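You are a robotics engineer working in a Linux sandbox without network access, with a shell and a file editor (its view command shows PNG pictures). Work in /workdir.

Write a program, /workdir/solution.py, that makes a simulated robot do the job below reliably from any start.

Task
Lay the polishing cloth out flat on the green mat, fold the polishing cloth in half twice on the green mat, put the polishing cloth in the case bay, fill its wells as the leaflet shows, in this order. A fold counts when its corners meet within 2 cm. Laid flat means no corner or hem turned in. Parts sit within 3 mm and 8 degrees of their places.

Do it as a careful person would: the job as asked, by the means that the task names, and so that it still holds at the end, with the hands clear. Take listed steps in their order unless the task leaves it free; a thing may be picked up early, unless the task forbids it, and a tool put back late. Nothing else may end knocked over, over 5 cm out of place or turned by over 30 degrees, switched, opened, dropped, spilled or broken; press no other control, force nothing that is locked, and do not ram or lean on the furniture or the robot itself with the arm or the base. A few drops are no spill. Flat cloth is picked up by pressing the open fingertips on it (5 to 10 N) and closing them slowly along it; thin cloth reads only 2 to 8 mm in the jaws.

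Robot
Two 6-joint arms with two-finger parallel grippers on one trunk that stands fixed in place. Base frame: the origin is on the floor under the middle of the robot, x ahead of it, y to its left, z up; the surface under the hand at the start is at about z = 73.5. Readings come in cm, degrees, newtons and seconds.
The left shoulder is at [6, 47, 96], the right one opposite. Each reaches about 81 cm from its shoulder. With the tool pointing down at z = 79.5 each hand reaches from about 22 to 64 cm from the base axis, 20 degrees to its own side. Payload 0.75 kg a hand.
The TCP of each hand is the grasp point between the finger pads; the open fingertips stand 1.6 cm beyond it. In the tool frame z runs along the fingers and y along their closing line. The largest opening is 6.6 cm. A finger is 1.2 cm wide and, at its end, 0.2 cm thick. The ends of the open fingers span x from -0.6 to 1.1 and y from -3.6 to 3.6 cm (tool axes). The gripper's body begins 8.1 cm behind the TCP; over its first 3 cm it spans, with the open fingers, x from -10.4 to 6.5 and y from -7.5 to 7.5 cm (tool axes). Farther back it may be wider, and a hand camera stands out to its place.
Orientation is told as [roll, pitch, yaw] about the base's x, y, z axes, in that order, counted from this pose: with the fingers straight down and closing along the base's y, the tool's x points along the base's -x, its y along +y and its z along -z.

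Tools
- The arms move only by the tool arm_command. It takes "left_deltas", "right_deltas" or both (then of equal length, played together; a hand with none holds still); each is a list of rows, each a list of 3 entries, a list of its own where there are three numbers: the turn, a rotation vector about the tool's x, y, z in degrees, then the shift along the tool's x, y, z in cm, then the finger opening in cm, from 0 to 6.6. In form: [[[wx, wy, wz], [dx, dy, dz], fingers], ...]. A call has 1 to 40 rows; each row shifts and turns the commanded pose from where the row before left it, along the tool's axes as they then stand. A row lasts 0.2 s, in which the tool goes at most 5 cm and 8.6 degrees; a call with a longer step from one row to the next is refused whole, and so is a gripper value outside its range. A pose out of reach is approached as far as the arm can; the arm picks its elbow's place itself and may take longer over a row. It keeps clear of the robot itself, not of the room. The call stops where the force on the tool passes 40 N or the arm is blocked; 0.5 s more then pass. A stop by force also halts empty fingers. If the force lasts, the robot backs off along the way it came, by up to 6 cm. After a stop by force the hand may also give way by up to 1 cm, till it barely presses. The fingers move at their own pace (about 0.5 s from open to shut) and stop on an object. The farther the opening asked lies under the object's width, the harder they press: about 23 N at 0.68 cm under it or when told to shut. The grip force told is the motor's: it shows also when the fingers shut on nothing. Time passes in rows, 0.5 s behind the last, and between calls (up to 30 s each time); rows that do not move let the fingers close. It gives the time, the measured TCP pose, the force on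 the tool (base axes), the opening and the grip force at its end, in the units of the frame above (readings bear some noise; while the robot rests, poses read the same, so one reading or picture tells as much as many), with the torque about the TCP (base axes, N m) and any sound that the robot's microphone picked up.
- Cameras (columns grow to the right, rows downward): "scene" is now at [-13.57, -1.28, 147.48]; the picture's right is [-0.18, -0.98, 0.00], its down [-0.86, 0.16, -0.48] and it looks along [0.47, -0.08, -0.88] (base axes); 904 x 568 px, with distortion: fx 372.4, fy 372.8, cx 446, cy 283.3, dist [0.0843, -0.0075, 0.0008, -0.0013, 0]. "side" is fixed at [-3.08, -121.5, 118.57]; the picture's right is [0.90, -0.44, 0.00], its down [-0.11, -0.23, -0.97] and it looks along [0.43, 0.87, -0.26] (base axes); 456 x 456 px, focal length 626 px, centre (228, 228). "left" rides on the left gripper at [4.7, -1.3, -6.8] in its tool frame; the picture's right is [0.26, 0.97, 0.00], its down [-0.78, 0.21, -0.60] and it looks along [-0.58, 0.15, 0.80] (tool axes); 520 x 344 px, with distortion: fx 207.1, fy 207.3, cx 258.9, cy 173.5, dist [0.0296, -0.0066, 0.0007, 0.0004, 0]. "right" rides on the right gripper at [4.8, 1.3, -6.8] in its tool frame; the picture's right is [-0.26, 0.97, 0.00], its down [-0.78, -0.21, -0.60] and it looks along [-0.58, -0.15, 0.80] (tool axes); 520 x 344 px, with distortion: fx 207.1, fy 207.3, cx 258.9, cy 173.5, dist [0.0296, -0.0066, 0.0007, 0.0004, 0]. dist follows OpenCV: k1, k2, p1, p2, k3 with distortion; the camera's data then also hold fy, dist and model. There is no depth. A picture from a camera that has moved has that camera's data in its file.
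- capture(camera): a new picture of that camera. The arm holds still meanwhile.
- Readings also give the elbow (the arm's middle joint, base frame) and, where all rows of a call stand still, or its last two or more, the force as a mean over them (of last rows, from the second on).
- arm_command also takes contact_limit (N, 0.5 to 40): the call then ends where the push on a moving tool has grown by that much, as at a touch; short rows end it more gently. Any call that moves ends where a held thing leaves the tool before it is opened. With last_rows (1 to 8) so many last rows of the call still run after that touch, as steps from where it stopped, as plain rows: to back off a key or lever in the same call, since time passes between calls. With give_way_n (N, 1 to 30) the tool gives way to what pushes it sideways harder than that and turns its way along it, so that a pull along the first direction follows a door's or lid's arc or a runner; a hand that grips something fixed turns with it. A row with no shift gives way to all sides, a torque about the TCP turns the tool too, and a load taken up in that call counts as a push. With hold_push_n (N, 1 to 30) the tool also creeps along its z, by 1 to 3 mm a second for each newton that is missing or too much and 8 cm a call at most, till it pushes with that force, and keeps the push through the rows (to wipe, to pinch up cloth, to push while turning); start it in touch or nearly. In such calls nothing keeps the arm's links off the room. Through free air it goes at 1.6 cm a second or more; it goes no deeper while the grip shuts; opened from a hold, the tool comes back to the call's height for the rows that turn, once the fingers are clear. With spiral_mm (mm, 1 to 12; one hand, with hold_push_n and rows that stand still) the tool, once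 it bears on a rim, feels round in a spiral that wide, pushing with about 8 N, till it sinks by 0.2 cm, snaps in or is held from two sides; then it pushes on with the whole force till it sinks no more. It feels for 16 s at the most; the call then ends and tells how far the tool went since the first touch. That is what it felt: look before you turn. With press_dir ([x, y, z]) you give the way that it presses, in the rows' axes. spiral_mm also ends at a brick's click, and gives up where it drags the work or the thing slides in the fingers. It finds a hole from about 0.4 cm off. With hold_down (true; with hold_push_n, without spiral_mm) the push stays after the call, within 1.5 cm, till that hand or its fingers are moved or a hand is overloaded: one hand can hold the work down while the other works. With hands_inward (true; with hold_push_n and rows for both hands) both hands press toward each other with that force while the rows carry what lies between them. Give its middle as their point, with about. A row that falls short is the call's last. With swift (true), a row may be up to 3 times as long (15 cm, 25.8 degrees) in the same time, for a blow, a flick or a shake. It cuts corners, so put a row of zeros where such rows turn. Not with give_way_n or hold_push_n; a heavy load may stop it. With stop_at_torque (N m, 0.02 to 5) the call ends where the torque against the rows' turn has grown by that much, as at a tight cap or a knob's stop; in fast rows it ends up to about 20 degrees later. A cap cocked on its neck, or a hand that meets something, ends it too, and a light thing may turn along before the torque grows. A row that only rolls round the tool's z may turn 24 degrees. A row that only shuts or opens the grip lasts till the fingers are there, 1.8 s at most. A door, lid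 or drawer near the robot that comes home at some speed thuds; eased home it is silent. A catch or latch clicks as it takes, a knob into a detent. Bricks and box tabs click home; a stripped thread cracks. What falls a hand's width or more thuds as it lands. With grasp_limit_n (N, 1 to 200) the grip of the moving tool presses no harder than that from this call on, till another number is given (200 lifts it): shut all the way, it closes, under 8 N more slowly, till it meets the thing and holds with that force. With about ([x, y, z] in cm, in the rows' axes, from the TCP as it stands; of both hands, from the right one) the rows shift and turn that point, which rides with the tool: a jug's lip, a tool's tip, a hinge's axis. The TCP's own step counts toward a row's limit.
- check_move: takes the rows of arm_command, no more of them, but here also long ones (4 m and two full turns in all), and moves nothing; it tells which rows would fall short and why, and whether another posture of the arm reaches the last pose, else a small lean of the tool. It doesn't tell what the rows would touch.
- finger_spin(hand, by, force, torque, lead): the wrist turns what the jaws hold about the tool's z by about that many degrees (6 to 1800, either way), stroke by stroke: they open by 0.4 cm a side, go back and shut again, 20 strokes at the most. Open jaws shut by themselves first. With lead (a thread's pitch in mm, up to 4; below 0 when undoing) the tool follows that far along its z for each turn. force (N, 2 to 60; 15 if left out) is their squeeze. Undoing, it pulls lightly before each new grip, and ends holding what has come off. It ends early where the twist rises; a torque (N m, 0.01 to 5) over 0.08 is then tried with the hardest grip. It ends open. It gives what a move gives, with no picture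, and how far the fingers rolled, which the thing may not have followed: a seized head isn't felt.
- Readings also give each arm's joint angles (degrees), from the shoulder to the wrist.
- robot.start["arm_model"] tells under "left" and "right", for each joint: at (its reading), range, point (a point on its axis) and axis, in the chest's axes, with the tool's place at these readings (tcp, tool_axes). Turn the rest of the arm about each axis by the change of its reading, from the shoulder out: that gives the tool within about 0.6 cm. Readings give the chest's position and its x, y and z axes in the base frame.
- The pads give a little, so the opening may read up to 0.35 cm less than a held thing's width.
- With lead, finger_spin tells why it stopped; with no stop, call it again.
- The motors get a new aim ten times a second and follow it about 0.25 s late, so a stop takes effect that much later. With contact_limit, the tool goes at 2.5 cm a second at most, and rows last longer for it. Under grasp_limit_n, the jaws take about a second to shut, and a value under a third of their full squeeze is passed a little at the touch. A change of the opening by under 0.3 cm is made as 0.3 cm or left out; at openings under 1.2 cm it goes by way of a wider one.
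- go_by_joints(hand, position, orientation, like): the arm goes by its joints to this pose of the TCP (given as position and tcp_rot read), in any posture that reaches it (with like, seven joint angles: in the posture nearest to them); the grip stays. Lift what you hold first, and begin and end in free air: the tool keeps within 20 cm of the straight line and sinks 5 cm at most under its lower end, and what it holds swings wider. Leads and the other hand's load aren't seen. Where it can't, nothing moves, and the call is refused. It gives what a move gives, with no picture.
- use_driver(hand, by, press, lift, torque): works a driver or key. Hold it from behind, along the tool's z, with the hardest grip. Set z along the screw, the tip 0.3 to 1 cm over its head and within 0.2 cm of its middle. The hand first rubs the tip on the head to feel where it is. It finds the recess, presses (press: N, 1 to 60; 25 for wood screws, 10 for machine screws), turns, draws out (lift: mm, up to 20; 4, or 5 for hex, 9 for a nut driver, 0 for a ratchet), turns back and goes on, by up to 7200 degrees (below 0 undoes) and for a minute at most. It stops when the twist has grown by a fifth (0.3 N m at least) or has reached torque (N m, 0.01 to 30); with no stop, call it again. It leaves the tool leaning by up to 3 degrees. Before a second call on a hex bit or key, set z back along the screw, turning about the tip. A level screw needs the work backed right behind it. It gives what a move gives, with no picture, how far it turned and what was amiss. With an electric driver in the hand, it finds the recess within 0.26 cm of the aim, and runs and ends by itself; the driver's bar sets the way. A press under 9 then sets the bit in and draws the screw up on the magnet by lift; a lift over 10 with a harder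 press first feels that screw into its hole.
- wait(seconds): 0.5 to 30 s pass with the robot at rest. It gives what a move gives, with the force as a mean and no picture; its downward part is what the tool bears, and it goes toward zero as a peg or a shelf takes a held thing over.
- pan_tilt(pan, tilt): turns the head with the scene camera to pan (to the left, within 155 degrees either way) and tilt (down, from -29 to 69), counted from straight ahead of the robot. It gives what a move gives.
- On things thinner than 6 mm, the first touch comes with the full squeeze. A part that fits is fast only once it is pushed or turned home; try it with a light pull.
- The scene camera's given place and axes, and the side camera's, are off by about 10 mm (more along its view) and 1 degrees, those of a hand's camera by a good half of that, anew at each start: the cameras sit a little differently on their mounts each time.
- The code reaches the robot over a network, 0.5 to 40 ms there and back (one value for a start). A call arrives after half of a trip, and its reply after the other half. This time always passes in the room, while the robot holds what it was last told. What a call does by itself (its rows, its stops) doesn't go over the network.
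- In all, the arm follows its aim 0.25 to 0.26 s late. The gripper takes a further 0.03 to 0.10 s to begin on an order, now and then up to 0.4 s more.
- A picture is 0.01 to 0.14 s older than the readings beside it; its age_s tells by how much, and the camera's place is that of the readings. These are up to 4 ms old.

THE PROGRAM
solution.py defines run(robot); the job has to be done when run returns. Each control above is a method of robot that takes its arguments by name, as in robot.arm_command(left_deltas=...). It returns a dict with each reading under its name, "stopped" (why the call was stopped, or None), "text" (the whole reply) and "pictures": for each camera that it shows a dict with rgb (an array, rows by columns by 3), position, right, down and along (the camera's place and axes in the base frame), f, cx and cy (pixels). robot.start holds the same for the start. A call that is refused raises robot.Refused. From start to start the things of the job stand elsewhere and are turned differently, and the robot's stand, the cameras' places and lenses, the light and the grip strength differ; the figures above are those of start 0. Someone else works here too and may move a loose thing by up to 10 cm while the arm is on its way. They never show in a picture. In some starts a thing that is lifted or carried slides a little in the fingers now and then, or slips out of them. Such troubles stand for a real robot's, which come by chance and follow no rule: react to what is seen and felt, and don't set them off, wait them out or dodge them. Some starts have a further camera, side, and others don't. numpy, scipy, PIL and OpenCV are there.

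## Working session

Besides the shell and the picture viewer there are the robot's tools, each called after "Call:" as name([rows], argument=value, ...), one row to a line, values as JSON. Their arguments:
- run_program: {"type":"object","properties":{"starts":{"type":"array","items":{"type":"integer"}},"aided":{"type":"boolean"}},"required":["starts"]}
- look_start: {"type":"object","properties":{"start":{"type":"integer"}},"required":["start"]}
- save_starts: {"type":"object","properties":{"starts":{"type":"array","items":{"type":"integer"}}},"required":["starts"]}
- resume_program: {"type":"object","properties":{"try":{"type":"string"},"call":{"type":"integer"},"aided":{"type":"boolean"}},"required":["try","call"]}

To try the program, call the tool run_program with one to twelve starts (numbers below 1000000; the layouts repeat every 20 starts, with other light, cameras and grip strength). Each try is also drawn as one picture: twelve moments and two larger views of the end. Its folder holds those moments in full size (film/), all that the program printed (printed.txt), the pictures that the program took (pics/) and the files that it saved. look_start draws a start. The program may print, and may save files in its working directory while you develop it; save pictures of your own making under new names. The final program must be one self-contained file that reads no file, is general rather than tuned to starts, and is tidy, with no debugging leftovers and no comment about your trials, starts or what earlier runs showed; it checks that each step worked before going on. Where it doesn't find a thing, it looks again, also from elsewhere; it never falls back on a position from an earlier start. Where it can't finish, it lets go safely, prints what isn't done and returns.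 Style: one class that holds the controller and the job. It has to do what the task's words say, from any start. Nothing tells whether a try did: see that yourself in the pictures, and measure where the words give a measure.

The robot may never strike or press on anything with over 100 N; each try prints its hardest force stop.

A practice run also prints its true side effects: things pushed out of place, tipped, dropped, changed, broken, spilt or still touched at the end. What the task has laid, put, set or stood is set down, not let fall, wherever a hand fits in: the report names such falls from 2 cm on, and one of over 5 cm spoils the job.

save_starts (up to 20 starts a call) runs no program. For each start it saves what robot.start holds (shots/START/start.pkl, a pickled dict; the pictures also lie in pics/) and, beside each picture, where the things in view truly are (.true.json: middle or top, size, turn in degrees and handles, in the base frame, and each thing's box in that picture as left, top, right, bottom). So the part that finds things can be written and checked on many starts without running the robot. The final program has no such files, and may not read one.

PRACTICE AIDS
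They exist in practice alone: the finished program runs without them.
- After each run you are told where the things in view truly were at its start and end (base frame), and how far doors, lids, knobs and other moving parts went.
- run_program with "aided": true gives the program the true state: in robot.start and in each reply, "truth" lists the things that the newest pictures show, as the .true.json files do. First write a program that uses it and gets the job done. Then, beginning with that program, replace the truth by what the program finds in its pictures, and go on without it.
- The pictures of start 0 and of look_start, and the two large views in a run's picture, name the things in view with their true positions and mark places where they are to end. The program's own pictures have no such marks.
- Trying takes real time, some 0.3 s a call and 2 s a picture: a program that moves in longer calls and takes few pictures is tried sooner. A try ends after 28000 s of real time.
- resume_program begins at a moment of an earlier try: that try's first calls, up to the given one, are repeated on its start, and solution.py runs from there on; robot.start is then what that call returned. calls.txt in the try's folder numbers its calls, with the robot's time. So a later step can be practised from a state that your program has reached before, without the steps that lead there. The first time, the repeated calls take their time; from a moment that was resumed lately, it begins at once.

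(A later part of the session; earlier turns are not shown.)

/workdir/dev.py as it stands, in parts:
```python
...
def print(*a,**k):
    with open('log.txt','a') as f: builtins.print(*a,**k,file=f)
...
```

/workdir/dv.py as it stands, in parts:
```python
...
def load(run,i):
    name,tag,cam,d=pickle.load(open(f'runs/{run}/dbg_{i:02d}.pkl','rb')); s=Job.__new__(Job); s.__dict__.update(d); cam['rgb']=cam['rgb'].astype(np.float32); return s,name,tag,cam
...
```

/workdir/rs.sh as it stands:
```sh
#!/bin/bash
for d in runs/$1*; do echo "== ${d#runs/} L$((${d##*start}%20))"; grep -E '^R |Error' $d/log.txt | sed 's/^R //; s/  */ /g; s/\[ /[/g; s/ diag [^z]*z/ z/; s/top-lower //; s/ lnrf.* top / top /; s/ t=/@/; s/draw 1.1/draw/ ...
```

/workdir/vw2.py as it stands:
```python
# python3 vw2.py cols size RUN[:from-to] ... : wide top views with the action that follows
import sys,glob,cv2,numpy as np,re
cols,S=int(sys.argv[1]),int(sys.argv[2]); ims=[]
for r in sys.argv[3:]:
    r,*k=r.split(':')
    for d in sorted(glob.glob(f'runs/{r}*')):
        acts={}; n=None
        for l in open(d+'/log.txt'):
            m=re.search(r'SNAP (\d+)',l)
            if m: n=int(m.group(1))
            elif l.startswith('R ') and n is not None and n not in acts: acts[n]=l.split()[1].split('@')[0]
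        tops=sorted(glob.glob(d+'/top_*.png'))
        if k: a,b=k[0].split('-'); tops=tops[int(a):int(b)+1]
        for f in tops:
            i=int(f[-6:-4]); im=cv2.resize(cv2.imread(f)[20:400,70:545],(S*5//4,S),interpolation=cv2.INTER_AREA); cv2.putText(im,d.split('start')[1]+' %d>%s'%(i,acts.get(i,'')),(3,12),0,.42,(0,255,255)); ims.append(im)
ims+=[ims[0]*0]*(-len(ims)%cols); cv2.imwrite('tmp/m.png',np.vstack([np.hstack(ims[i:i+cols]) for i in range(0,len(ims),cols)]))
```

View /workdir/tmp/m.png

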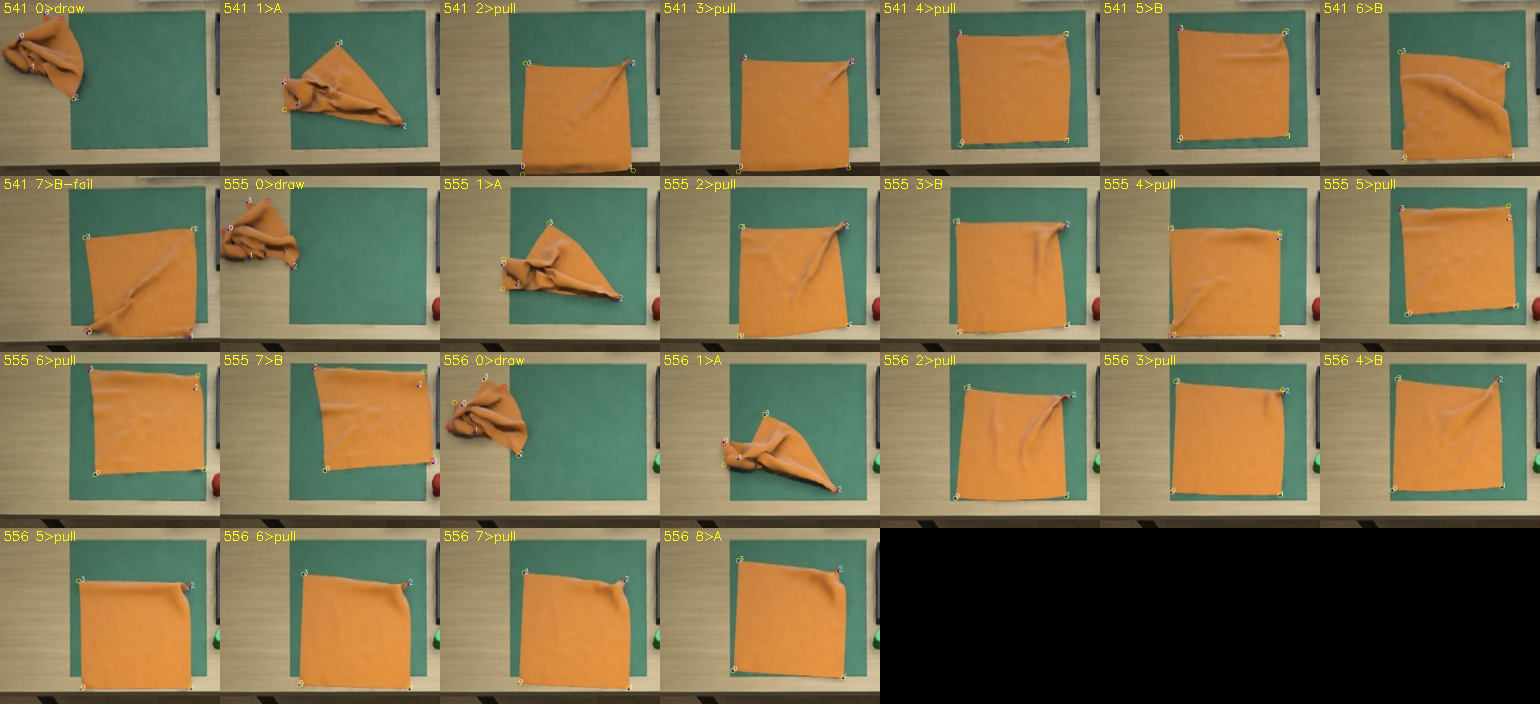

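```bash
cd /workdir && cat tmp/t8.py && python3 tmp/t8.py 104 && python3 tmp/t8.py 102 && python3 sq.py 6 20 $(for s in 540 541 542 544 547 548 550 552 553 555 556; do echo 104_start$s:2; done)
```

```text
# first A lays: pinch depth against span and what followed
import sys,glob,re,numpy as np
rows=[]
for r in sys.argv[1:]:
  for d in sorted(glob.glob(f'runs/{r}*')):
    L=open(d+'/log.txt').read().split('\n'); c=None; down={}
    for i,l in enumerate(L):
        m=re.search(r'SNAP \d+ \w+ t=[\d.]+ (\[\[.*\]\])',l)
        if m: c=np.array(eval(m.group(1))); down={}
        if 'down off' in l:
            for h,p,y in re.findall(r'\| (\w) at \[(.*?)\] lag .*? yaw (-?\d+)',l): down[h]=(np.array(p.split(),float),float(y))
        m=re.search(r'hang ([\d.]+) way -1.*?op ([\d.]+).*op ([\d.]+)',l)
        if m and len(down)==2:
            out=[]
            for h in 'lr':
                p,y=down[h]; k=np.linalg.norm((c-p)[:,:2],axis=1).argmin(); u=np.array([np.cos(np.radians(y)),np.sin(np.radians(y))]); u*=np.sign(u@(c.mean(0)-p)[:2])
                v=(p-c[k])[:2]; out.append((k,v@u,np.cross(u,v),c[k][2]))
            nxt=[x.split()[1].split('@')[0] for x in L[i:] if x.startswith('R ')][1:5]
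            n=next((j for j,x in enumerate(nxt) if x!='pull'),4)
            rows.append((float(m.group(1)),d[5:],out,m.group(2),m.group(3),n,nxt[n] if n<len(nxt) else '?')); break
for s,d,o,a,b,n,x in sorted(rows): print(s,d,' | '.join('c%d in %.1f side %.1f z %.1f'%t for t in o),a,b,n,x)
27.7 104_start555 c3 in 0.3 side 0.1 z 0.1 | c2 in 0.7 side 0.1 z 0.1 0.08 0.18 1 B
28.0 104_start548 c3 in 0.8 side -0.1 z 0.1 | c2 in 0.9 side 0.7 z 0.8 0.14 0.22 3 flat
28.0 104_start556 c3 in 1.2 side 0.2 z 0.1 | c2 in 0.7 side 0.1 z 0.1 0.1 0.2 2 B
28.2 104_start541 c3 in 0.7 side 0.2 z 0.1 | c2 in 0.9 side 0.1 z 1.1 0.15 0.23 3 B
28.2 104_start544 c3 in 0.2 side -0.2 z 0.1 | c2 in 0.3 side 0.7 z 0.1 0.11 0.15 1 flat
28.2 104_start547 c3 in 0.6 side 0.3 z -0.1 | c2 in 0.7 side -0.1 z 0.9 0.13 0.21 2 flat
28.3 104_start552 c3 in 0.4 side 0.0 z 0.1 | c2 in 1.1 side 0.0 z 0.6 0.1 0.19 1 flat
28.4 104_start553 c3 in 0.9 side 0.2 z 0.1 | c2 in 0.6 side -0.2 z 2.0 0.07 0.18 2 flat
29.0 104_start542 c3 in 0.7 side 0.7 z 0.6 | c2 in 1.0 side 0.0 z 0.8 0.09 0.19 1 flat
29.4 104_start550 c3 in 1.0 side 0.2 z 0.2 | c2 in 0.5 side 0.0 z 0.1 0.1 0.16 1 flat
30.6 104_start540 c3 in 0.7 side 0.3 z 0.1 | c2 in 0.9 side -0.4 z 0.5 0.21 0.16 1 flat
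43.0 104_start546 c3 in 0.4 side -0.2 z 0.1 | c2 in 0.9 side -0.1 z 0.1 0.08 0.11 0 draw
24.3 102_start517 c0 in 1.1 side 0.2 z 0.3 | c3 in -2.3 side -2.3 z 0.1 0.17 0.17 0 B-fail
25.8 102_start509 c3 in 1.1 side 0.3 z 0.4 | c2 in 1.2 side -0.7 z 0.9 0.04 0.19 0 draw
27.4 102_start510 c3 in 1.0 side 0.1 z 0.3 | c2 in 1.4 side 0.3 z 0.1 0.2 0.22 2 flat
27.5 102_start501 c3 in 1.3 side 0.3 z 0.1 | c2 in 1.6 side 0.0 z 0.7 0.11 0.17 2 B
27.7 102_start513 c3 in 1.2 side 0.5 z 0.1 | c2 in 1.6 side -0.1 z 1.2 0.18 0.22 3 B
27.7 102_start515 c3 in 0.8 side -0.3 z 0.1 | c2 in 1.3 side -0.1 z 0.5 0.08 0.2 2 flat
28.1 102_start514 c3 in 1.6 side 0.5 z 0.4 | c2 in 1.2 side -0.0 z 0.1 0.14 0.2 3 flat
28.2 102_start507 c3 in 1.6 side -0.1 z -0.1 | c2 in 1.3 side 0.0 z 1.1 0.17 0.2 1 flat
28.4 102_start500 c3 in 0.6 side 0.4 z 0.1 | c2 in 1.5 side -0.3 z 1.2 0.07 0.18 2 flat
28.5 102_start512 c3 in 1.2 side 0.3 z 0.1 | c2 in 1.0 side -0.2 z 0.8 0.16 0.2 1 flat
29.6 102_start505 c3 in -1.8 side 0.3 z 0.1 | c2 in 1.4 side 0.4 z 1.1 0.32 0.22 0 draw
35.3 102_start503 c1 in -3.5 side -0.2 z 0.1 | c2 in 1.2 side 0.1 z 1.3 0.22 0.19 0 B/workdir/tmp/t8.py:17: DeprecationWarning: Arrays of 2-dimensional vectors are deprecated. Use arrays of 3-dimensional vectors instead. (deprecated in NumPy 2.0)
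  v=(p-c[k])[:2]; out.append((k,v@u,np.cross(u,v),c[k][2]))
/workdir/tmp/t8.py:17: DeprecationWarning: Arrays of 2-dimensional vectors are deprecated. Use arrays of 3-dimensional vectors instead. (deprecated in NumPy 2.0)
  v=(p-c[k])[:2]; out.append((k,v@u,np.cross(u,v),c[k][2]))
```

View /workdir/tmp/m.png

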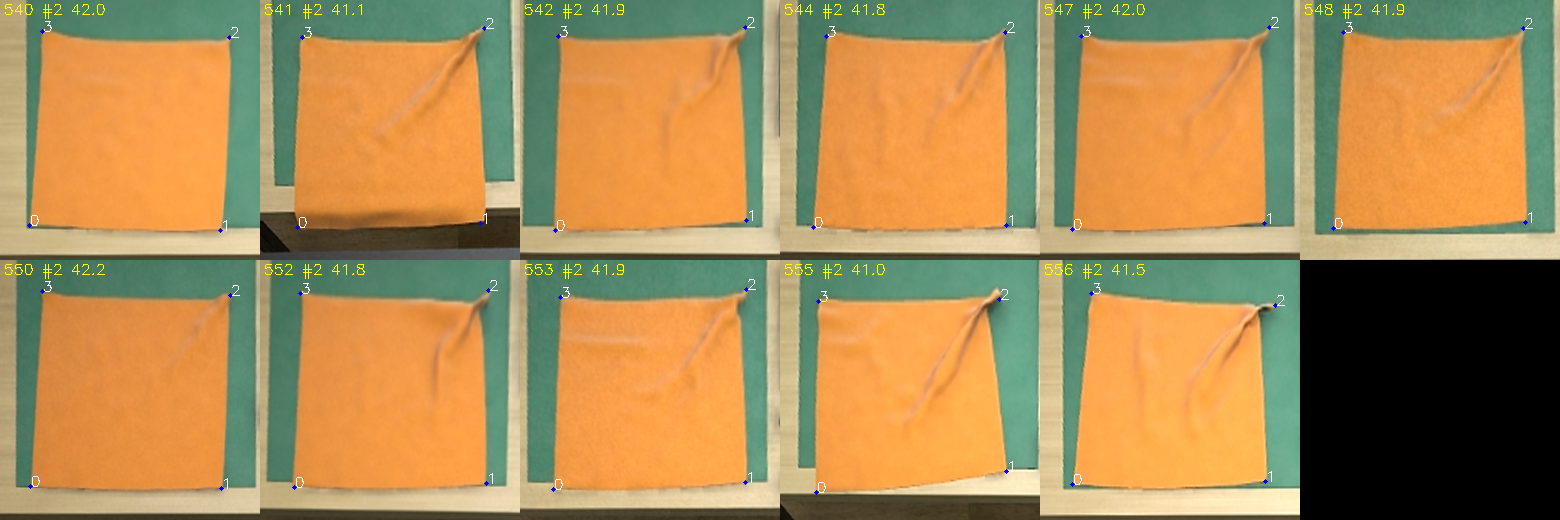

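```bash
cd /workdir && cat hp.py && python3 hp.py 6 $(for s in 541 542 544 547 548 550 552 553 555 556; do echo 104_start$s:2:r; done) 104_start555:3:r 104_start556:3:r 104_start548:3:r 104_start548:4:r 104_start553:3:r 104_start547:3:r 104_start541:3:r 104_start541:4:r
```

```text
# python3 hp.py cols RUN:snap:hand[:k] ... : crop (round the fingertips) of the k-th hand picture after that snap
import sys,glob,cv2,numpy as np,re,json
cols=int(sys.argv[1]); ims=[]
for a in sys.argv[2:]:
    r,sn,h,*k=a.split(':'); d=glob.glob(f'runs/{r}*')[0]
    call=[int(re.match(r'\[(\d+)',l).group(1)) for l in open(d+'/log.txt') if 'SNAP %s '%sn in l][0]
    clock=[float(re.search(r't=([\d.]+)',l).group(1)) for l in open(d+'/log.txt') if 'SNAP %s '%sn in l][0]
    fs=sorted(glob.glob(d+'/pics/*.png'),key=lambda f:int(f.split('/')[-1].split('_')[0]))
    caps=[l for l in open(d+'/calls.txt') if 'capture' in l]
    n=sum(int(l.split()[0].strip(':'))<=call for l in caps)
    fs=[f for f in fs if not f.split('/')[-1].startswith('000')][n:]
    f=[f for f in fs if f.endswith({'l':'left','r':'right'}[h]+'.png')][int(k[0]) if k else 0]
    im=cv2.imread(f)[::-1,::-1][150:344,140:380]; im=(255*(im/255)**0.75).astype(np.uint8)
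    im=cv2.resize(im,None,fx=1.5,fy=1.5,interpolation=cv2.INTER_CUBIC); cv2.putText(im,a[-12:],(3,14),0,.5,(0,255,255)); ims.append(im)
ims+=[ims[0]*0]*(-len(ims)%cols); cv2.imwrite('tmp/m.png',np.vstack([np.hstack(ims[i:i+cols]) for i in range(0,len(ims),cols)]))
```

View /workdir/tmp/m.png

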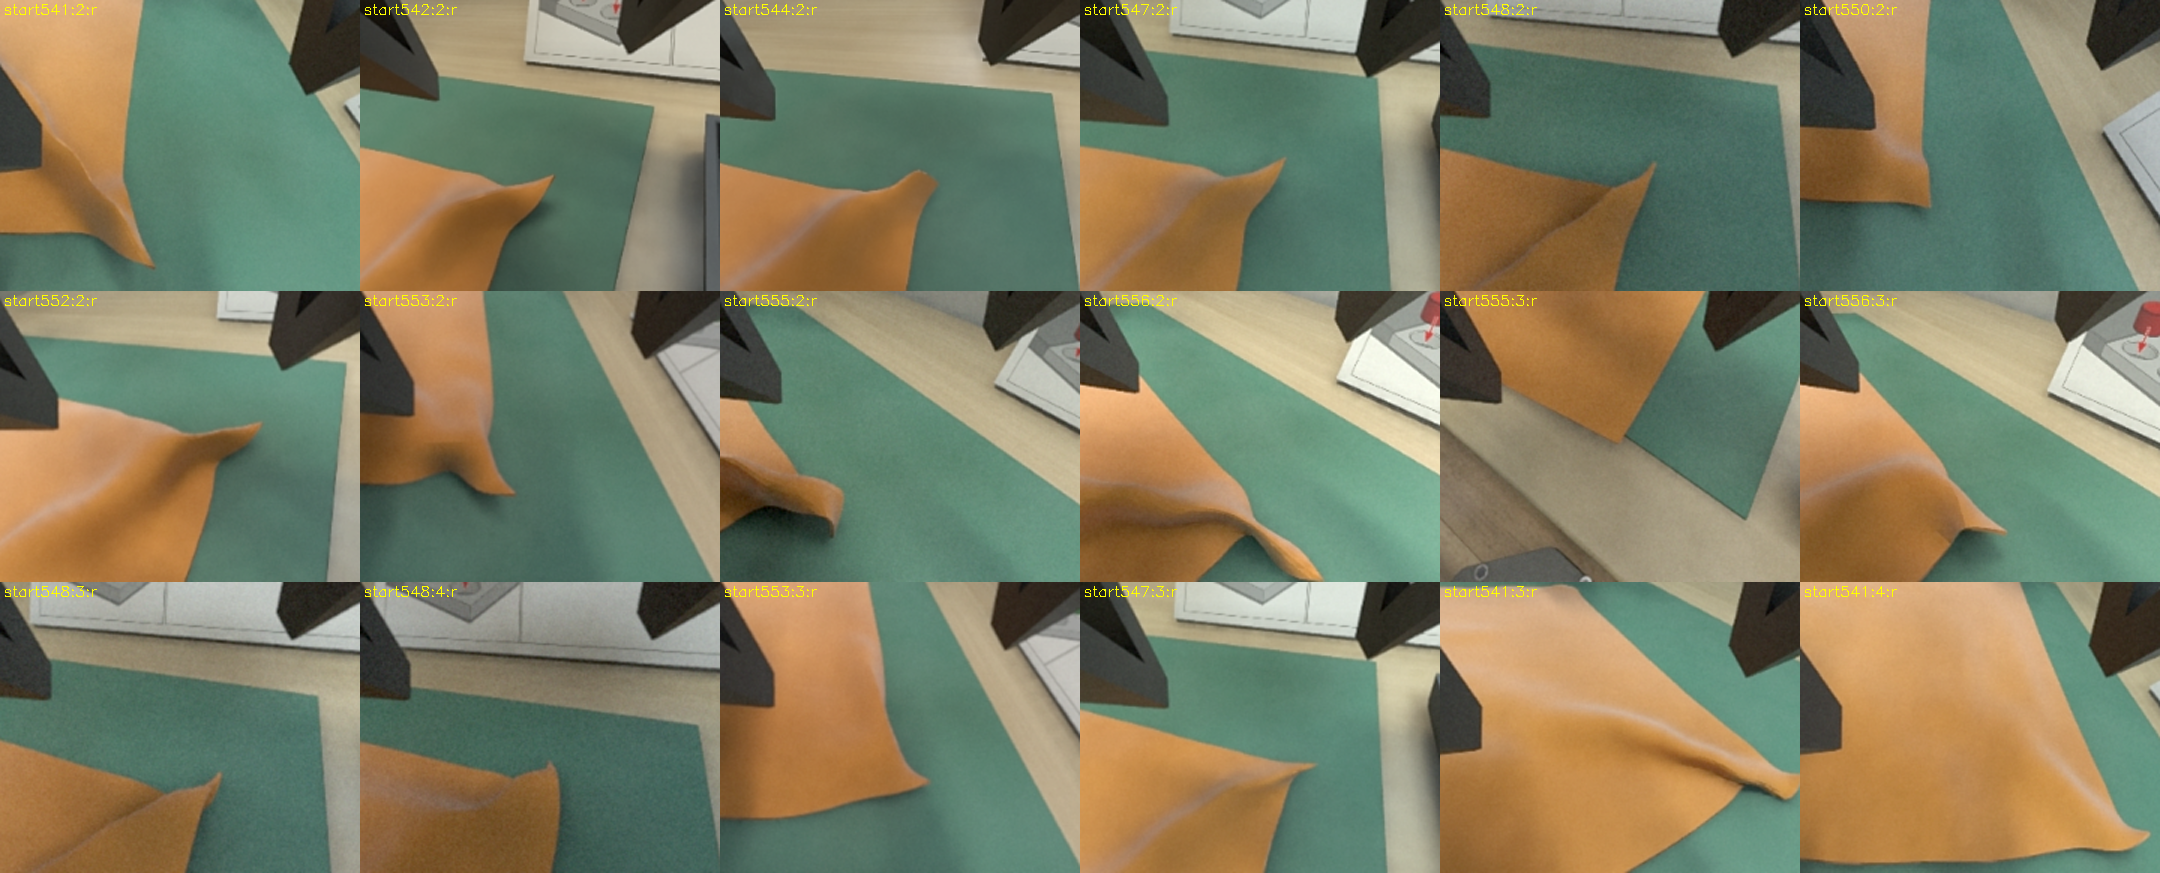

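```bash
cd /workdir && ./rs.sh 102 110 | cut -c1-420 | grep -v '^part\|^stops\|^square at\|^in bay'
```

```text
== 102_start500 L0
draw; A@92; pull; pull; flat True a856 top 0.6 over -1.4 #4; fold_once True a441 [15. 30.1]@180; fold1 left [0.1 0.2 0.2] right [0.3 -0.6 0.7] hem [-3.4 0.1 0.3] sides [15. 30.1] #5
fold_again True a228 [15.4 15.5]@232
square along [0.1 -0.4 0.1 0.2] out [0.5 -0.2 -0.2 -0.2] z [0.5 0.3 0.1 0.7] SPREAD 0.88 #6
stow_cloth True None@286
bay False [4.3 6.4] z [0.5 0.3 0.1 0.5] SPREAD 2.39
bay end [4.3 6.4] z [0.5 0.3 0.1 0.5] SPREAD 2.39
== 102_start501 L1
draw; A@93; pull; pull; B@192; pull; pull; pull; draw; B@337; A@387; pull; draw; A@501; pull; pull; flat True a864 top 1.0 over 0.0 #16; fold_once True a445 [15.4 30.4]@600; fold1 left [0. 0.5 0.1] right [-0.3 0.1 0.3] hem [-3.6 -2.4 0.3] sides [15.4 30.4] #17
 if s.robot.clock>s.LIMIT and len(s.done)<2: raise RuntimeError('time')
RuntimeError: time
== 102_start503 L3
draw; A@95; B@141; pull; flat True a876 top 1.0 over -1.2 #4; fold_once True a443 [15. 30.6]@202; fold1 left [0.8 0.4 0.2] right [-0.2 -0.7 0.1] hem [-3.8 0.2 0.5] sides [15. 30.6] #5
fold_again True a215 [15.2 15.2]@257
square along [-0.1 -0.4 0.3 0.2] out [0.2 -0.2 -0.2 0.1] z [1.3 0.2 0.3 1.2] SPREAD 1.24 #6
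unfold; B@330; A@386; B@430; A@483; B@526; pull; pull; pull; A@642;  if s.robot.clock>s.LIMIT and len(s.done)<2: raise RuntimeError('time')
RuntimeError: time
== 102_start505 L5
draw; A@109; draw; A@189; draw; A@272; B@327; draw; draw; A-fail@440; draw; A@554; draw; A-fail@596; draw;  if s.robot.clock>s.LIMIT and len(s.done)<2: raise RuntimeError('time')
RuntimeError: time
== 102_start507 L7
draw; A@90; pull; flat True a867 top 1.2 over -0.6 #3; fold_once True a443 [15. 30.3]@154; fold1 left [0. 0.5 0.4] right [0.1 -0.2 0.5] hem [-3.6 -0.9 0.3] sides [15. 30.3] #4
fold_again True a206 [14.9 15.2]@208
square along [1.5 0.3 -3.2 1.4] out [0.1 -0.1 1.3 -1.3] z [0.4 0.2 0.1 0.8] SPREAD 5.35 #5
unfold; A@292; B@333; A@373; pull; B@444; draw; A@535; pull; B@611; pull;  if s.robot.clock>s.LIMIT and len(s.done)<2: raise RuntimeError('time')
RuntimeError: time
== 102_start509 L9
draw; A-fail@73; draw; A-fail@164; draw; A-fail@220; draw; A@298; B-fail@309; A-fail@318; draw; B@411; A@490; B@554; A@600; pull;  if s.robot.clock>s.LIMIT and len(s.done)<2: raise RuntimeError('time')
RuntimeError: time
== 102_start510 L10
draw; A@94; pull; pull; flat True a855 top 1.8 over -2.1 #4; fold_once False a796 [29. 30.]@180; fold1 left [-28.8 1.2 0. ] right [-25.3 0.9 0.1] hem [-0.1 0.7 0.2] sides [29. 30.] #5
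pull; pull; flat True a858 top 1.5 over -1.1 #8; fold_once False a787 [28.5 30.1]@259; fold1 left [-28.1 0.7 0. ] right [-25.3 0.4 0.1] hem [2.9 1. 0.2] sides [28.5 30.1] #9
pull; pull; pull; B@381; pull; pull; flat True a877 top 0.9 over -2.7 #16; fold_once True a453 [15.5 30.5]@470; fold1 left [0.1 0.3 0.2] right [0.2 0.1 0.8] hem [-0. -2.1 0.5] sides [15.5 30.5] #17
fold_again True a240 [16.1 17.4]@526
square along [2. -1.2 -0.9 0.1] out [0.3 -0.4 -0.6 0.8] z [0.4 0.2 0.1 0.2] SPREAD 3.26 #18
unfold; A-fail@568; draw; A-fail@645;  if s.robot.clock>s.LIMIT and len(s.done)<2: raise RuntimeError('time')
RuntimeError: time
== 102_start512 L12
draw; A@97; pull; flat True a865 top 1.2 over -0.6 #3; fold_once True a444 [15.2 30.4]@160; fold1 left [0. 0.6 0.3] right [0.3 0. 0.4] hem [-3.6 -1.8 0.3] sides [15.2 30.4] #4
fold_again True a239 [15.7 16. ]@213
square along [0.5 -0.2 -0.1 -0.2] out [0.3 -0.6 -0.3 0.6] z [0.5 0.3 0.1 0.7] SPREAD 1.27 #5
stow_cloth False a239 [15.7 16. ]@220
bay False [-11.5 45.2] z [0.3 0.1 -0.1 0.5] SPREAD 1.27
stow_cloth False a239 [15.7 16. ]@228
bay False [-11.5 45.3] z [0.3 0.1 -0.1 0.5] SPREAD 1.27
stow_cloth False a239 [15.7 16. ]@236
bay False [-11.4 45.3] z [0.3 0.1 -0.1 0.5] SPREAD 1.27
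unfold; A-fail@305; A@396; B@457; A@501; B@542; pull; pull; draw; A@679; B@722; pull; pull; flat True a850 top 1.7 over -0.4 #24;  if s.robot.clock>s.LIMIT and len(s.done)<2: raise RuntimeError('time')
RuntimeError: time
== 102_start513 L13
draw; A@92; pull; pull; pull; B@228; pull; A@298; pull; flat True a878 top 0.6 over 0.8 #9; fold_once False a803 [28. 30.1]@355; fold1 left [-27.4 -0.9 0.4] right [25.7 0.6 0. ] hem [-3.7 -0.2 0.2] sides [28. 30.1] #10
pull; B@422; A@466; pull; pull; flat True a858 top 1.7 over -1.0 #16; fold_once False a280 [18.1 24.2]@566; fold1 left [-5.7 -2.6 1.6] right [0.9 0. 0.2] hem [-9.2 6.1 1.7] sides [18.1 24.2] #17
A@607; B@656;  if s.robot.clock>s.LIMIT and len(s.done)<2: raise RuntimeError('time')
RuntimeError: time
== 102_start514 L14
draw; A@94; pull; pull; pull; flat True a851 top 1.5 over -0.6 #5; fold_once True a440 [15. 30.5]@224; fold1 left [0. 0.2 0.2] right [0.1 -0.4 0.6] hem [-3.6 -2.2 0.3] sides [15. 30.5] #6
fold_again True a225 [15.2 15.6]@278
square along [-0. -0. 0.6 -0.6] out [0.2 -0.4 -0.4 0.5] z [0.4 0.3 0.1 0.5] SPREAD 1.54 #7
stow_cloth True None@310
bay True [3.6 7.8] z [0.5 0.3 0.1 0.5] SPREAD 1.36
bay end [3.6 7.9] z [0.5 0.3 0.1 0.6] SPREAD 1.31
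== 102_start515 L15
draw; A@95; pull; pull; flat True a856 top 1.1 over -1.1 #4; fold_once False a813 [28.9 30.7]@187; fold1 left [-24.9 0.2 0. ] right [28.4 -0.1 0.7] hem [-2.5 3. 0.3] sides [28.9 30.7] #5
pull; pull; B@278; pull; A@350; B@391; A@441; pull; pull; pull; B@576; draw; A-fail@619; draw;  if s.robot.clock>s.LIMIT and len(s.done)<2: raise RuntimeError('time')
RuntimeError: time
== 102_start517 L17
draw; B@89; A@129; B-fail@163; A-fail@198; draw; draw; B@371; draw; A@460; pull; flat True a855 top 1.5 over -2.4 #11; fold_once False a808 [29.8 30.1]@521; fold1 left [-24.6 4.7 0.5] right [28.3 -2.8 0.2] hem [0.9 0.7 0.7] sides [29.8 30.1] #12
pull; A@600; pull;  if s.robot.clock>s.LIMIT and len(s.done)<2: raise RuntimeError('time')
RuntimeError: time
```

```bash
cd /workdir && python3 vw2.py 10 150 102_start503:6-15 102_start507:5-14 102_start512:11-24 102_start510:18-22
```

```text
(no output)
```

View /workdir/tmp/m.png

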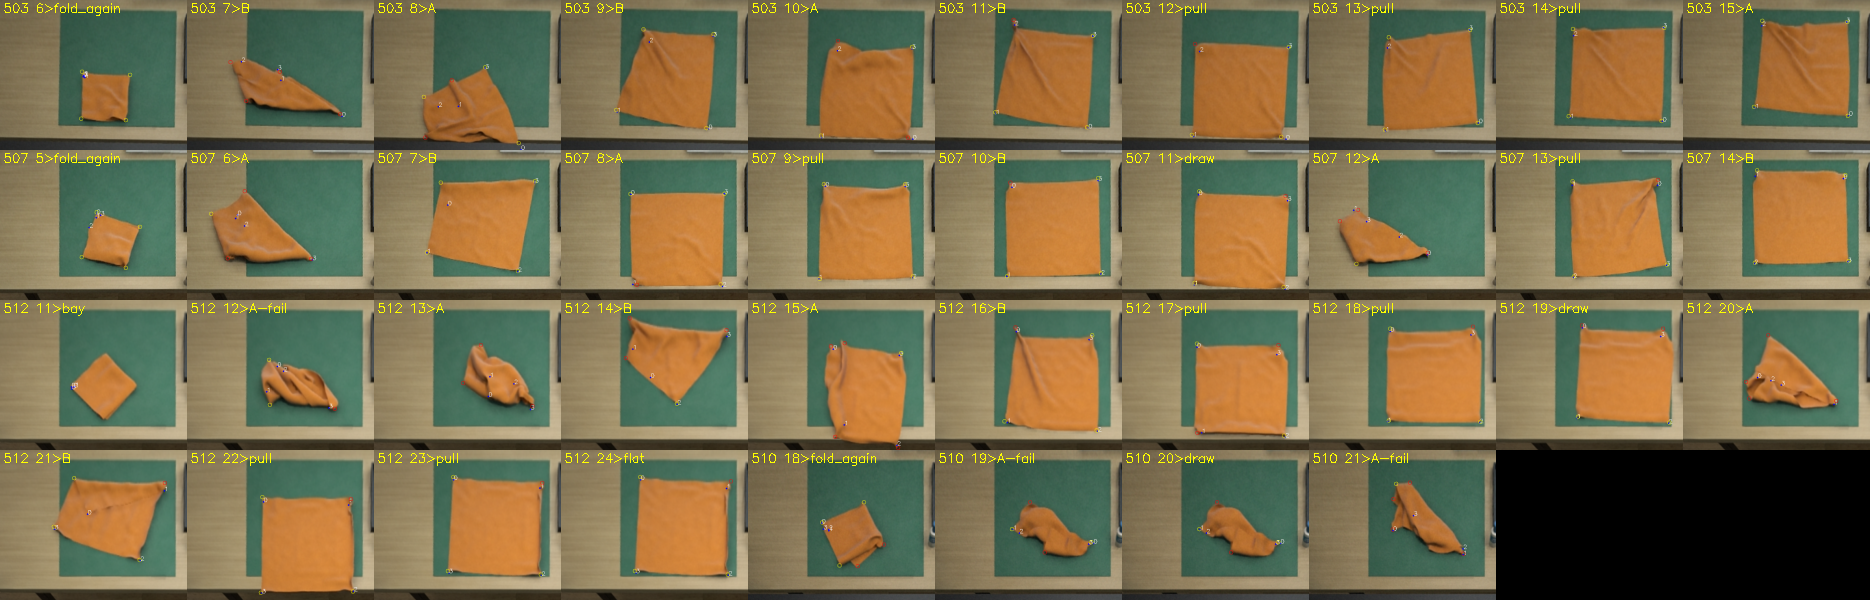

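```bash
cd /workdir && for r in 102_start503 102_start507 102_start512 104_start555 104_start556 104_start541; do echo $r; grep -A1 SNAP runs/$r/log.txt | grep -v '^--' | sed 's/.*SNAP \([0-9]*\) .* top \([0-9.]*\) open \(.*\)/\1 top \2 open \3/; s/ sides.*//' | paste - - | tr '\n' ';' ; echo; done; python3 - <<'E'
import pickle
print(pickle.load(open('/workdir/runs/104_start555/snap_06.pkl','rb'))[5])
E
```

```text
102_start503
0 top 78.5 open 0.23	    area 213;1 top 79.1 open 0.39	    area 317;2 top 76.9 open 0.4	    area 380;3 top 75.4 open 0.96	    area 847;4 top 74.7 open 1.0	    area 876;5 top 75.3 open 0.52	    area 443;6 top 76.2 open 0.25	    area 215;7 top 76.9 open 0.35	    area 288;8 top 76.7 open 0.59	    area 500;9 top 76.4 open 0.85	    area 747;10 top 76.5 open 0.91	    area 807;11 top 76.0 open 0.91	    area 794;12 top 75.6 open 0.98	    area 855;13 top 75.8 open 0.95	    area 838;14 top 75.7 open 0.94	    area 838;15 top 75.8 open 0.9	    area 800;
102_start507
0 top 78.9 open 0.25	    area 203;1 top 79.6 open 0.31	    area 271;2 top 75.7 open 0.94	    area 821;3 top 74.9 open 1.0	    area 867;4 top 74.6 open 0.51	    area 443;5 top 76.8 open 0.25	    area 206;6 top 77.7 open 0.47	    area 393;7 top 75.5 open 0.86	    area 767;8 top 74.9 open 0.98	    area 850;9 top 75.3 open 0.96	    area 835;10 top 75.1 open 1.0	    area 873;11 top 75.0 open 0.98	    area 852;12 top 76.8 open 0.33	    area 272;13 top 75.5 open 0.93	    area 809;14 top 75.2 open 0.97	    area 856;15 top 75.2 open 0.97	    area 849;
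102_start512
0 top 78.7 open 0.27	    area 215;1 top 79.1 open 0.35	    area 291;2 top 75.4 open 0.94	    area 823;3 top 74.9 open 0.99	    area 865;4 top 75.1 open 0.52	    area 444;5 top 75.5 open 0.27	    area 239;6 top 75.5 open 0.27	    area 239;7 top 75.5 open 0.27	R bay False [-11.5  45.2] z [ 0.3  0.1 -0.1  0.5] SPREAD 1.27;8 top 75.5 open 0.27	    area 239;9 top 75.5 open 0.27	R bay False [-11.5  45.3] z [ 0.3  0.1 -0.1  0.5] SPREAD 1.27;10 top 75.5 open 0.27	    area 239;11 top 75.5 open 0.27	R bay False [-11.4  45.3] z [ 0.3  0.1 -0.1  0.5] SPREAD 1.27;12 top 79.0 open 0.25	    area 240;13 top 79.8 open 0.28	    area 248;14 top 78.0 open 0.51	    area 492;15 top 76.7 open 0.77	    area 699;16 top 75.9 open 0.92	    area 804;17 top 75.1 open 0.93	    area 805;18 top 75.1 open 0.96	    area 855;19 top 75.0 open 0.96	    area 842;20 top 77.1 open 0.39	    area 360;21 top 76.0 open 0.69	    area 622;22 top 75.5 open 0.96	    area 866;23 top 75.4 open 0.96	    area 850;24 top 75.4 open 0.96	    area 850;
104_start555
0 top 78.8 open 0.27	    area 229;1 top 79.1 open 0.41	    area 346;2 top 76.1 open 0.9	    area 791;3 top 75.7 open 0.95	    area 836;4 top 75.6 open 0.95	    area 837;5 top 75.2 open 0.92	    area 824;6 top 75.2 open 0.89	    area 794;7 top 75.8 open 0.86	    area 768;
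104_start556
0 top 78.5 open 0.29	    area 244;1 top 78.5 open 0.36	    area 283;2 top 75.8 open 0.93	    area 799;3 top 75.4 open 0.98	    area 857;4 top 75.8 open 0.94	    area 820;5 top 76.3 open 0.96	    area 843;6 top 76.4 open 0.96	    area 844;7 top 76.4 open 0.97	    area 844;8 top 76.7 open 0.97	    area 853;
104_start541
0 top 78.9 open 0.32	    area 274;1 top 78.4 open 0.44	    area 381;2 top 75.6 open 0.89	    area 827;3 top 75.0 open 0.96	    area 859;4 top 74.9 open 0.98	    area 853;5 top 75.0 open 0.98	    area 845;6 top 77.3 open 0.88	    area 775;7 top 76.2 open 0.9	    area 786;
{'name': 'polishing cloth', 'centre': [54.1, 8.5, 73.9], 'corners': [[39.3, 22.4, 73.8], [40.4, -6.8, 73.8], [65.0, -4.8, 74.9], [67.5, 24.3, 73.8]], 'top_z': 75.2, 'own_corners': [[39.3, 22.4, 73.8], [40.4, -6.8, 73.8], [62.5, -4.2, 74.1], [67.5, 24.3, 73.8]], 'lies_open': 0.89}
```

```bash
cd /workdir && for d in runs/104* runs/103* runs/102*; do grep -q 'width' $d/log.txt || continue; echo "== $d $(grep -m1 'R square along' $d/log.txt | sed 's/.*SPREAD//')"; grep -m1 -B4 -A4 'width' $d/log.txt | grep -E 'slid|width|miss|down off|STOP' | cut -c1-170 | sed 's/ t=.*//' | tr '\n' ' '; echo; done
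```

```text
== runs/104_start540  1.81 #5
[141] slid 1.5,12 1.6,8 1.0,8 0.6,7  [141] slid [-1.45  0.01  0.02] [145] hem [-3.09  0.56  0.1 ] fold [-17.72  -0.18   0.1 ] width 14.64 [154] miss [array([-0.08,  0.11]), array([-0.05, -0.04])] [154] down off [array([ 0.08, -0.11,  0.02]), array([0.05, 0.04, 0.18])] 
== runs/104_start542  1.69 #5
[152] slid 1.5,16 1.5,11 1.0,8 0.4,8 0.2,9  [152] slid [-1.57  0.03  0.03] [156] hem [-0.38 -1.78  0.1 ] fold [-14.9   -2.01   0.1 ] width 14.53 [165] miss [array([ 0.11, -0.01]), array([-0.09,  0.01])] [165] down off [array([-0.11,  0.01,  0.02]), array([ 0.09, -0.01,  0.17])] 
== runs/104_start544  2.28 #5
[142] slid 1.5,13 1.5,9 1.1,9 0.9,7 0.7,8  [142] slid [-1.54 -0.19 -0.02] [146] hem [-3.53  3.41  0.1 ] fold [-18.     2.76   0.1 ] width 14.49 [156] miss [array([0.04, 0.1 ]), array([-0.11,  0.11])] [156] down off [array([-0.04, -0.1 ,  0.05]), array([ 0.11, -0.11,  0.06])] 
== runs/104_start546  3.03 #6
[186] slid 1.5,12 1.5,8 1.0,8 0.6,8 0.5,9  [186] slid [-1.71 -0.05  0.04] [190] hem [ 0.46 -0.33  0.1 ] fold [-13.91  -0.04   0.1 ] width 14.38 [199] miss [array([0.08, 0.19]), array([-0.16, -0.26])] [200] miss [array([ 0.22, -0.02]), array([ 0.07, -0.08])] [201] down off [array([-0.06,  0.08,  0.11]), array([-0.07,  0.09,  0.06])] 
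== runs/104_start547 
[160] slid 1.5,16 1.5,10 1.2,8 0.6,8 0.6,9  [160] slid [-1.48  0.01 -0.02] [164] hem [-2.12 -2.02  0.1 ] fold [-16.69  -2.28   0.1 ] width 14.57 [173] miss [array([-0.36, -0.25]), array([-0.22,  0.21])] [174] miss [array([-0.01,  0.06]), array([-0.06, -0.08])] [174] down off [array([ 0.01, -0.06,  0.12]), array([0.06, 0.08, 0.18])]   [176] STOP stopped in row 6 (right hand): the held thing left the tool; the commanded pose is now the measured one 
== runs/104_start548  4.54 #7
[182] slid 1.5,13 1.5,8 1.2,7 0.7,7  [182] slid [-1.6  -0.19  0.03] [186] hem [-1.58  2.55  0.1 ] fold [-16.26   1.71   0.1 ] width 14.70 [195] miss [array([-0.2 ,  0.21]), array([-0.06,  0.22])] [196] miss [array([ 0.16, -0.07]), array([-0.09,  0.12])] [196] down off [array([-0.16,  0.07,  0.13]), array([ 0.09, -0.12,  0.17])] 
== runs/104_start550  14.28 #5
[140] slid 1.5,14 1.5,9 1.0,8 0.4,7 0.3,9 0.2,8  [140] slid [-1.55 -0.01 -0.04] [144] hem [-0.69 -0.79  0.1 ] fold [-15.37  -1.19   0.1 ] width 14.68 [153] miss [array([-0.12,  0.22]), array([-0.19, -0.21])] [154] miss [array([-0.01,  0.1 ]), array([-0.07,  0.12])] [154] down off [array([ 0.01, -0.1 ,  0.17]), array([ 0.07, -0.12,  0.26])]   [156] STOP stopped in row 6 (left hand): the held thing left the tool; the commanded pose is now the measured one 
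== runs/104_start552  1.26 #5
[152] slid 1.5,18 1.5,12 1.1,10 0.6,10 0.5,11 0.4,10  [152] slid [-1.46  0.04  0.02] [156] hem [-3.22 -1.41  0.1 ] fold [-17.84  -1.84   0.1 ] width 14.63 [165] miss [array([-0.06,  0.1 ]), array([ 0.  , -0.08])] [165] down off [array([ 0.06, -0.1 ,  0.1 ]), array([-0.  ,  0.08,  0.07])] 
== runs/104_start553  17.74 #6
[178] slid 1.5,13 1.5,10 1.0,9 0.7,8 0.6,9  [178] slid [-1.38 -0.   -0.  ] [182] hem [-3.28 -2.91  0.1 ] fold [-17.82  -3.41   0.1 ] width 14.55 [190] miss [array([-0.08,  0.1 ]), array([ 0.01, -0.02])] [190] down off [array([ 0.08, -0.1 ,  0.13]), array([-0.01,  0.02,  0.18])] 
== runs/103_start520  2.28 #5
[136] slid 2.3,14 2.0,7 1.1,7 0.8,9 0.7,9  [136] slid [-2.23 -0.1   0.  ] [140] hem [-3.62  0.31  0.1 ] fold [-18.12  -0.08   0.1 ] width 14.50 [150] miss [array([-0.16,  0.24]), array([-0.03, -0.1 ])] [151] miss [array([ 0.24, -0.15]), array([-0.04, -0.11])] [153] down off [array([-0.21,  0.12,  0.14]), array([0.06, 0.14, 0.13])] 
== runs/103_start522  1.53 #5
[138] slid 2.3,16 2.2,10 1.1,10 0.7,10  [138] slid [-2.21  0.04  0.02] [142] hem [ 0.63 -2.78  0.1 ] fold [-13.77  -3.13   0.1 ] width 14.40 [151] miss [array([-0.03,  0.11]), array([0.03, 0.03])] [151] down off [array([ 0.03, -0.11,  0.  ]), array([-0.03, -0.03,  0.12])] 
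== runs/103_start524  1.66 #5
[155] slid 2.3,17 2.3,7 1.3,8 1.0,9 0.5,10  [155] slid [-2.3   0.01 -0.01] [159] hem [-3.48  3.18  0.1 ] fold [-18.01   3.38   0.1 ] width 14.54 [168] miss [array([-0.13,  0.03]), array([-0.08,  0.13])] [168] down off [array([ 0.13, -0.03,  0.07]), array([ 0.08, -0.13,  0.13])] 
== runs/103_start526  5.05 #6
[171] slid 2.3,14 2.1,8 1.0,8 0.8,10 0.6,9 0.5,10  [171] slid [-2.21  0.08 -0.  ] [175] hem [ 1.18 -0.41  0.1 ] fold [-13.1    0.28   0.1 ] width 14.30 [184] miss [array([-0.12,  0.04]), array([-0.47,  0.15])] [185] miss [array([-0.13,  0.05]), array([-0.43,  0.06])] [186] down off [array([ 0.16, -0.06,  0.07]), array([ 0.21, -0.08,  0.18])] 
== runs/103_start528  3.78 #5
[140] slid 2.3,16 2.3,9 1.3,8 1.0,9  [140] slid [-2.41 -0.02 -0.03] [144] hem [-1.83  2.3   0.1 ] fold [-16.5    2.15   0.1 ] width 14.66 [154] miss [array([-0.08,  0.28]), array([ 0.08, -0.18])]   [155] STOP stopped in row 4 (left hand): the held thing left the tool; the commanded pose is now the measured one [156] miss [array([0.21, 0.02]), array([ 0.11, -0.15])]   [157] STOP stopped in row 5 (left hand): the held thing left the tool; the commanded pose is now the measured one 
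== runs/103_start530  1.50 #5
[141] slid 2.3,15 2.3,8 0.8,7 0.4,7 0.3,8  [141] slid [-2.17  0.1   0.  ] [145] hem [-2.53 -0.09  0.1 ] fold [-17.1    0.08   0.1 ] width 14.57 [155] miss [array([-0.06,  0.  ]), array([-0.12, -0.22])] [156] miss [array([-0.06,  0.01]), array([0.01, 0.03])] [157] down off [array([ 0.06, -0.  ,  0.06]), array([0.  , 0.11, 0.3 ])] 
== runs/103_start533 
[231] slid 2.3,14 2.2,8 1.1,9 0.7,9 0.6,10 0.4,10  [231] slid [-2.29 -0.03  0.03] [235] hem [-3.8  -3.06  0.1 ] fold [-18.04  -3.19   0.1 ] width 14.24 [245] miss [array([-0.08,  0.15]), array([-0.03, -0.24])] [246] miss [array([-0.08,  0.15]), array([0.06, 0.13])] [247] down off [array([ 0.08, -0.15,  0.19]), array([-0.06, -0.13,  0.26])] 
== runs/103_start537  2.36 #7
[220] slid 2.3,14 2.3,8 1.1,9 0.7,9 0.2,10  [220] slid [-2.18  0.14 -0.03] [224] hem [-2.26 -0.71  0.1 ] fold [-16.58  -0.03   0.1 ] width 14.33 [233] miss [array([ 0.04, -0.15]), array([-0.43, -0.33])] [234] miss [array([ 0.02, -0.13]), array([-0.14, -0.01])] [234] down off [array([-0.02,  0.13,  0.04]), array([0.14, 0.01, 0.13])] 
== runs/102_start500  0.88 #6
[159] slid 2.3,14 2.2,8 1.1,7 0.7,8 0.4,10 0.2,11  [159] slid [-2.28 -0.09  0.03] [163] hem [-3.39  0.1   0.1 ] fold [-17.89   0.01   0.1 ] width 14.51 [172] miss [array([-0.11,  0.03]), array([-0.11, -0.31])] [173] miss [array([-0.11,  0.03]), array([ 0.09, -0.02])] [173] down off [array([ 0.11, -0.03, -0.  ]), array([-0.09,  0.02,  0.12])] 
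== runs/102_start501 
[478] slid 2.3,16 2.3,9 1.0,9 0.5,10 0.3,9 0.2,10  [478] slid [-2.23  0.11  0.01] [482] hem [-3.38 -2.33  0.1 ] fold [-17.92  -2.34   0.1 ] width 14.54 [491] miss [array([-0.08, -0.1 ]), array([-0.27, -0.5 ])] [492] miss [array([-0.08, -0.1 ]), array([-0.14,  0.09])] [492] down off [array([0.08, 0.1 , 0.04]), array([ 0.14, -0.09,  0.13])] 
== runs/102_start503  1.24 #6
[175] slid 2.3,16 2.3,8 1.3,8 0.8,9 0.5,10  [175] slid [-2.31 -0.11  0.01] [179] hem [-3.73  0.28  0.1 ] fold [-18.08  -0.06   0.1 ] width 14.35 [187] miss [array([-0.21,  0.05]), array([-0.1 ,  0.01])] [188] miss [array([-0.21,  0.06]), array([-0.09, -0.02])] [189] down off [array([0.04, 0.09, 0.08]), array([0.08, 0.05, 0.02])] 
== runs/102_start507  5.35 #5
[136] slid 2.3,13 2.2,6 1.1,6 0.7,7 0.4,6 0.3,7  [136] slid [-2.24 -0.04 -0.03] [140] hem [-3.4  -0.85  0.1 ] fold [-17.89  -1.25   0.1 ] width 14.49 [148] miss [array([-0.2 ,  0.08]), array([-0.15,  0.06])] [149] miss [array([0.01, 0.28]), array([-0.15,  0.08])] [150] down off [array([-0.02,  0.01,  0.06]), array([ 0.15, -0.07,  0.1 ])] 
== runs/102_start510  3.26 #18
[403] slid 2.3,16 2.2,10 1.1,10 0.7,10 0.5,9  [403] slid [-2.63 -0.18 -0.  ] [407] hem [ 0.17 -1.96  0.1 ] fold [-14.56  -2.17   0.1 ] width 14.72 [415] miss [array([ 0.24, -0.  ]), array([ 0.02, -0.24])] [416] miss [array([0.02, 0.23]), array([ 0.07, -0.03])] [417] down off [array([-0.02, -0.16,  0.06]), array([-0.08,  0.04,  0.24])] 
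== runs/102_start512  1.27 #5
[136] slid 2.3,15 2.2,8 0.9,9 0.7,8 0.5,9 0.4,10  [136] slid [-2.28 -0.15 -0.04] [140] hem [-3.47 -1.57  0.1 ] fold [-17.96  -2.46   0.1 ] width 14.52 [149] miss [array([ 0.09, -0.2 ]), array([-0.18, -0.41])] [150] miss [array([-0.03, -0.04]), array([0.15, 0.13])] [150] down off [array([0.03, 0.04, 0.11]), array([-0.15, -0.13, -0.01])] 
== runs/102_start514  1.54 #7
[185] slid 2.3,14 2.2,8 0.8,10 0.6,9 0.4,10  [185] slid [-2.15  0.01  0.  ] [189] hem [-3.72 -2.06  0.1 ] fold [-18.29  -2.37   0.1 ] width 14.58 [198] miss [array([-0.15,  0.09]), array([-0.28, -0.4 ])] [199] miss [array([-0.16,  0.11]), array([-0.16,  0.02])] [199] down off [array([ 0.16, -0.11,  0.04]), array([ 0.16, -0.02,  0.36])] 
```

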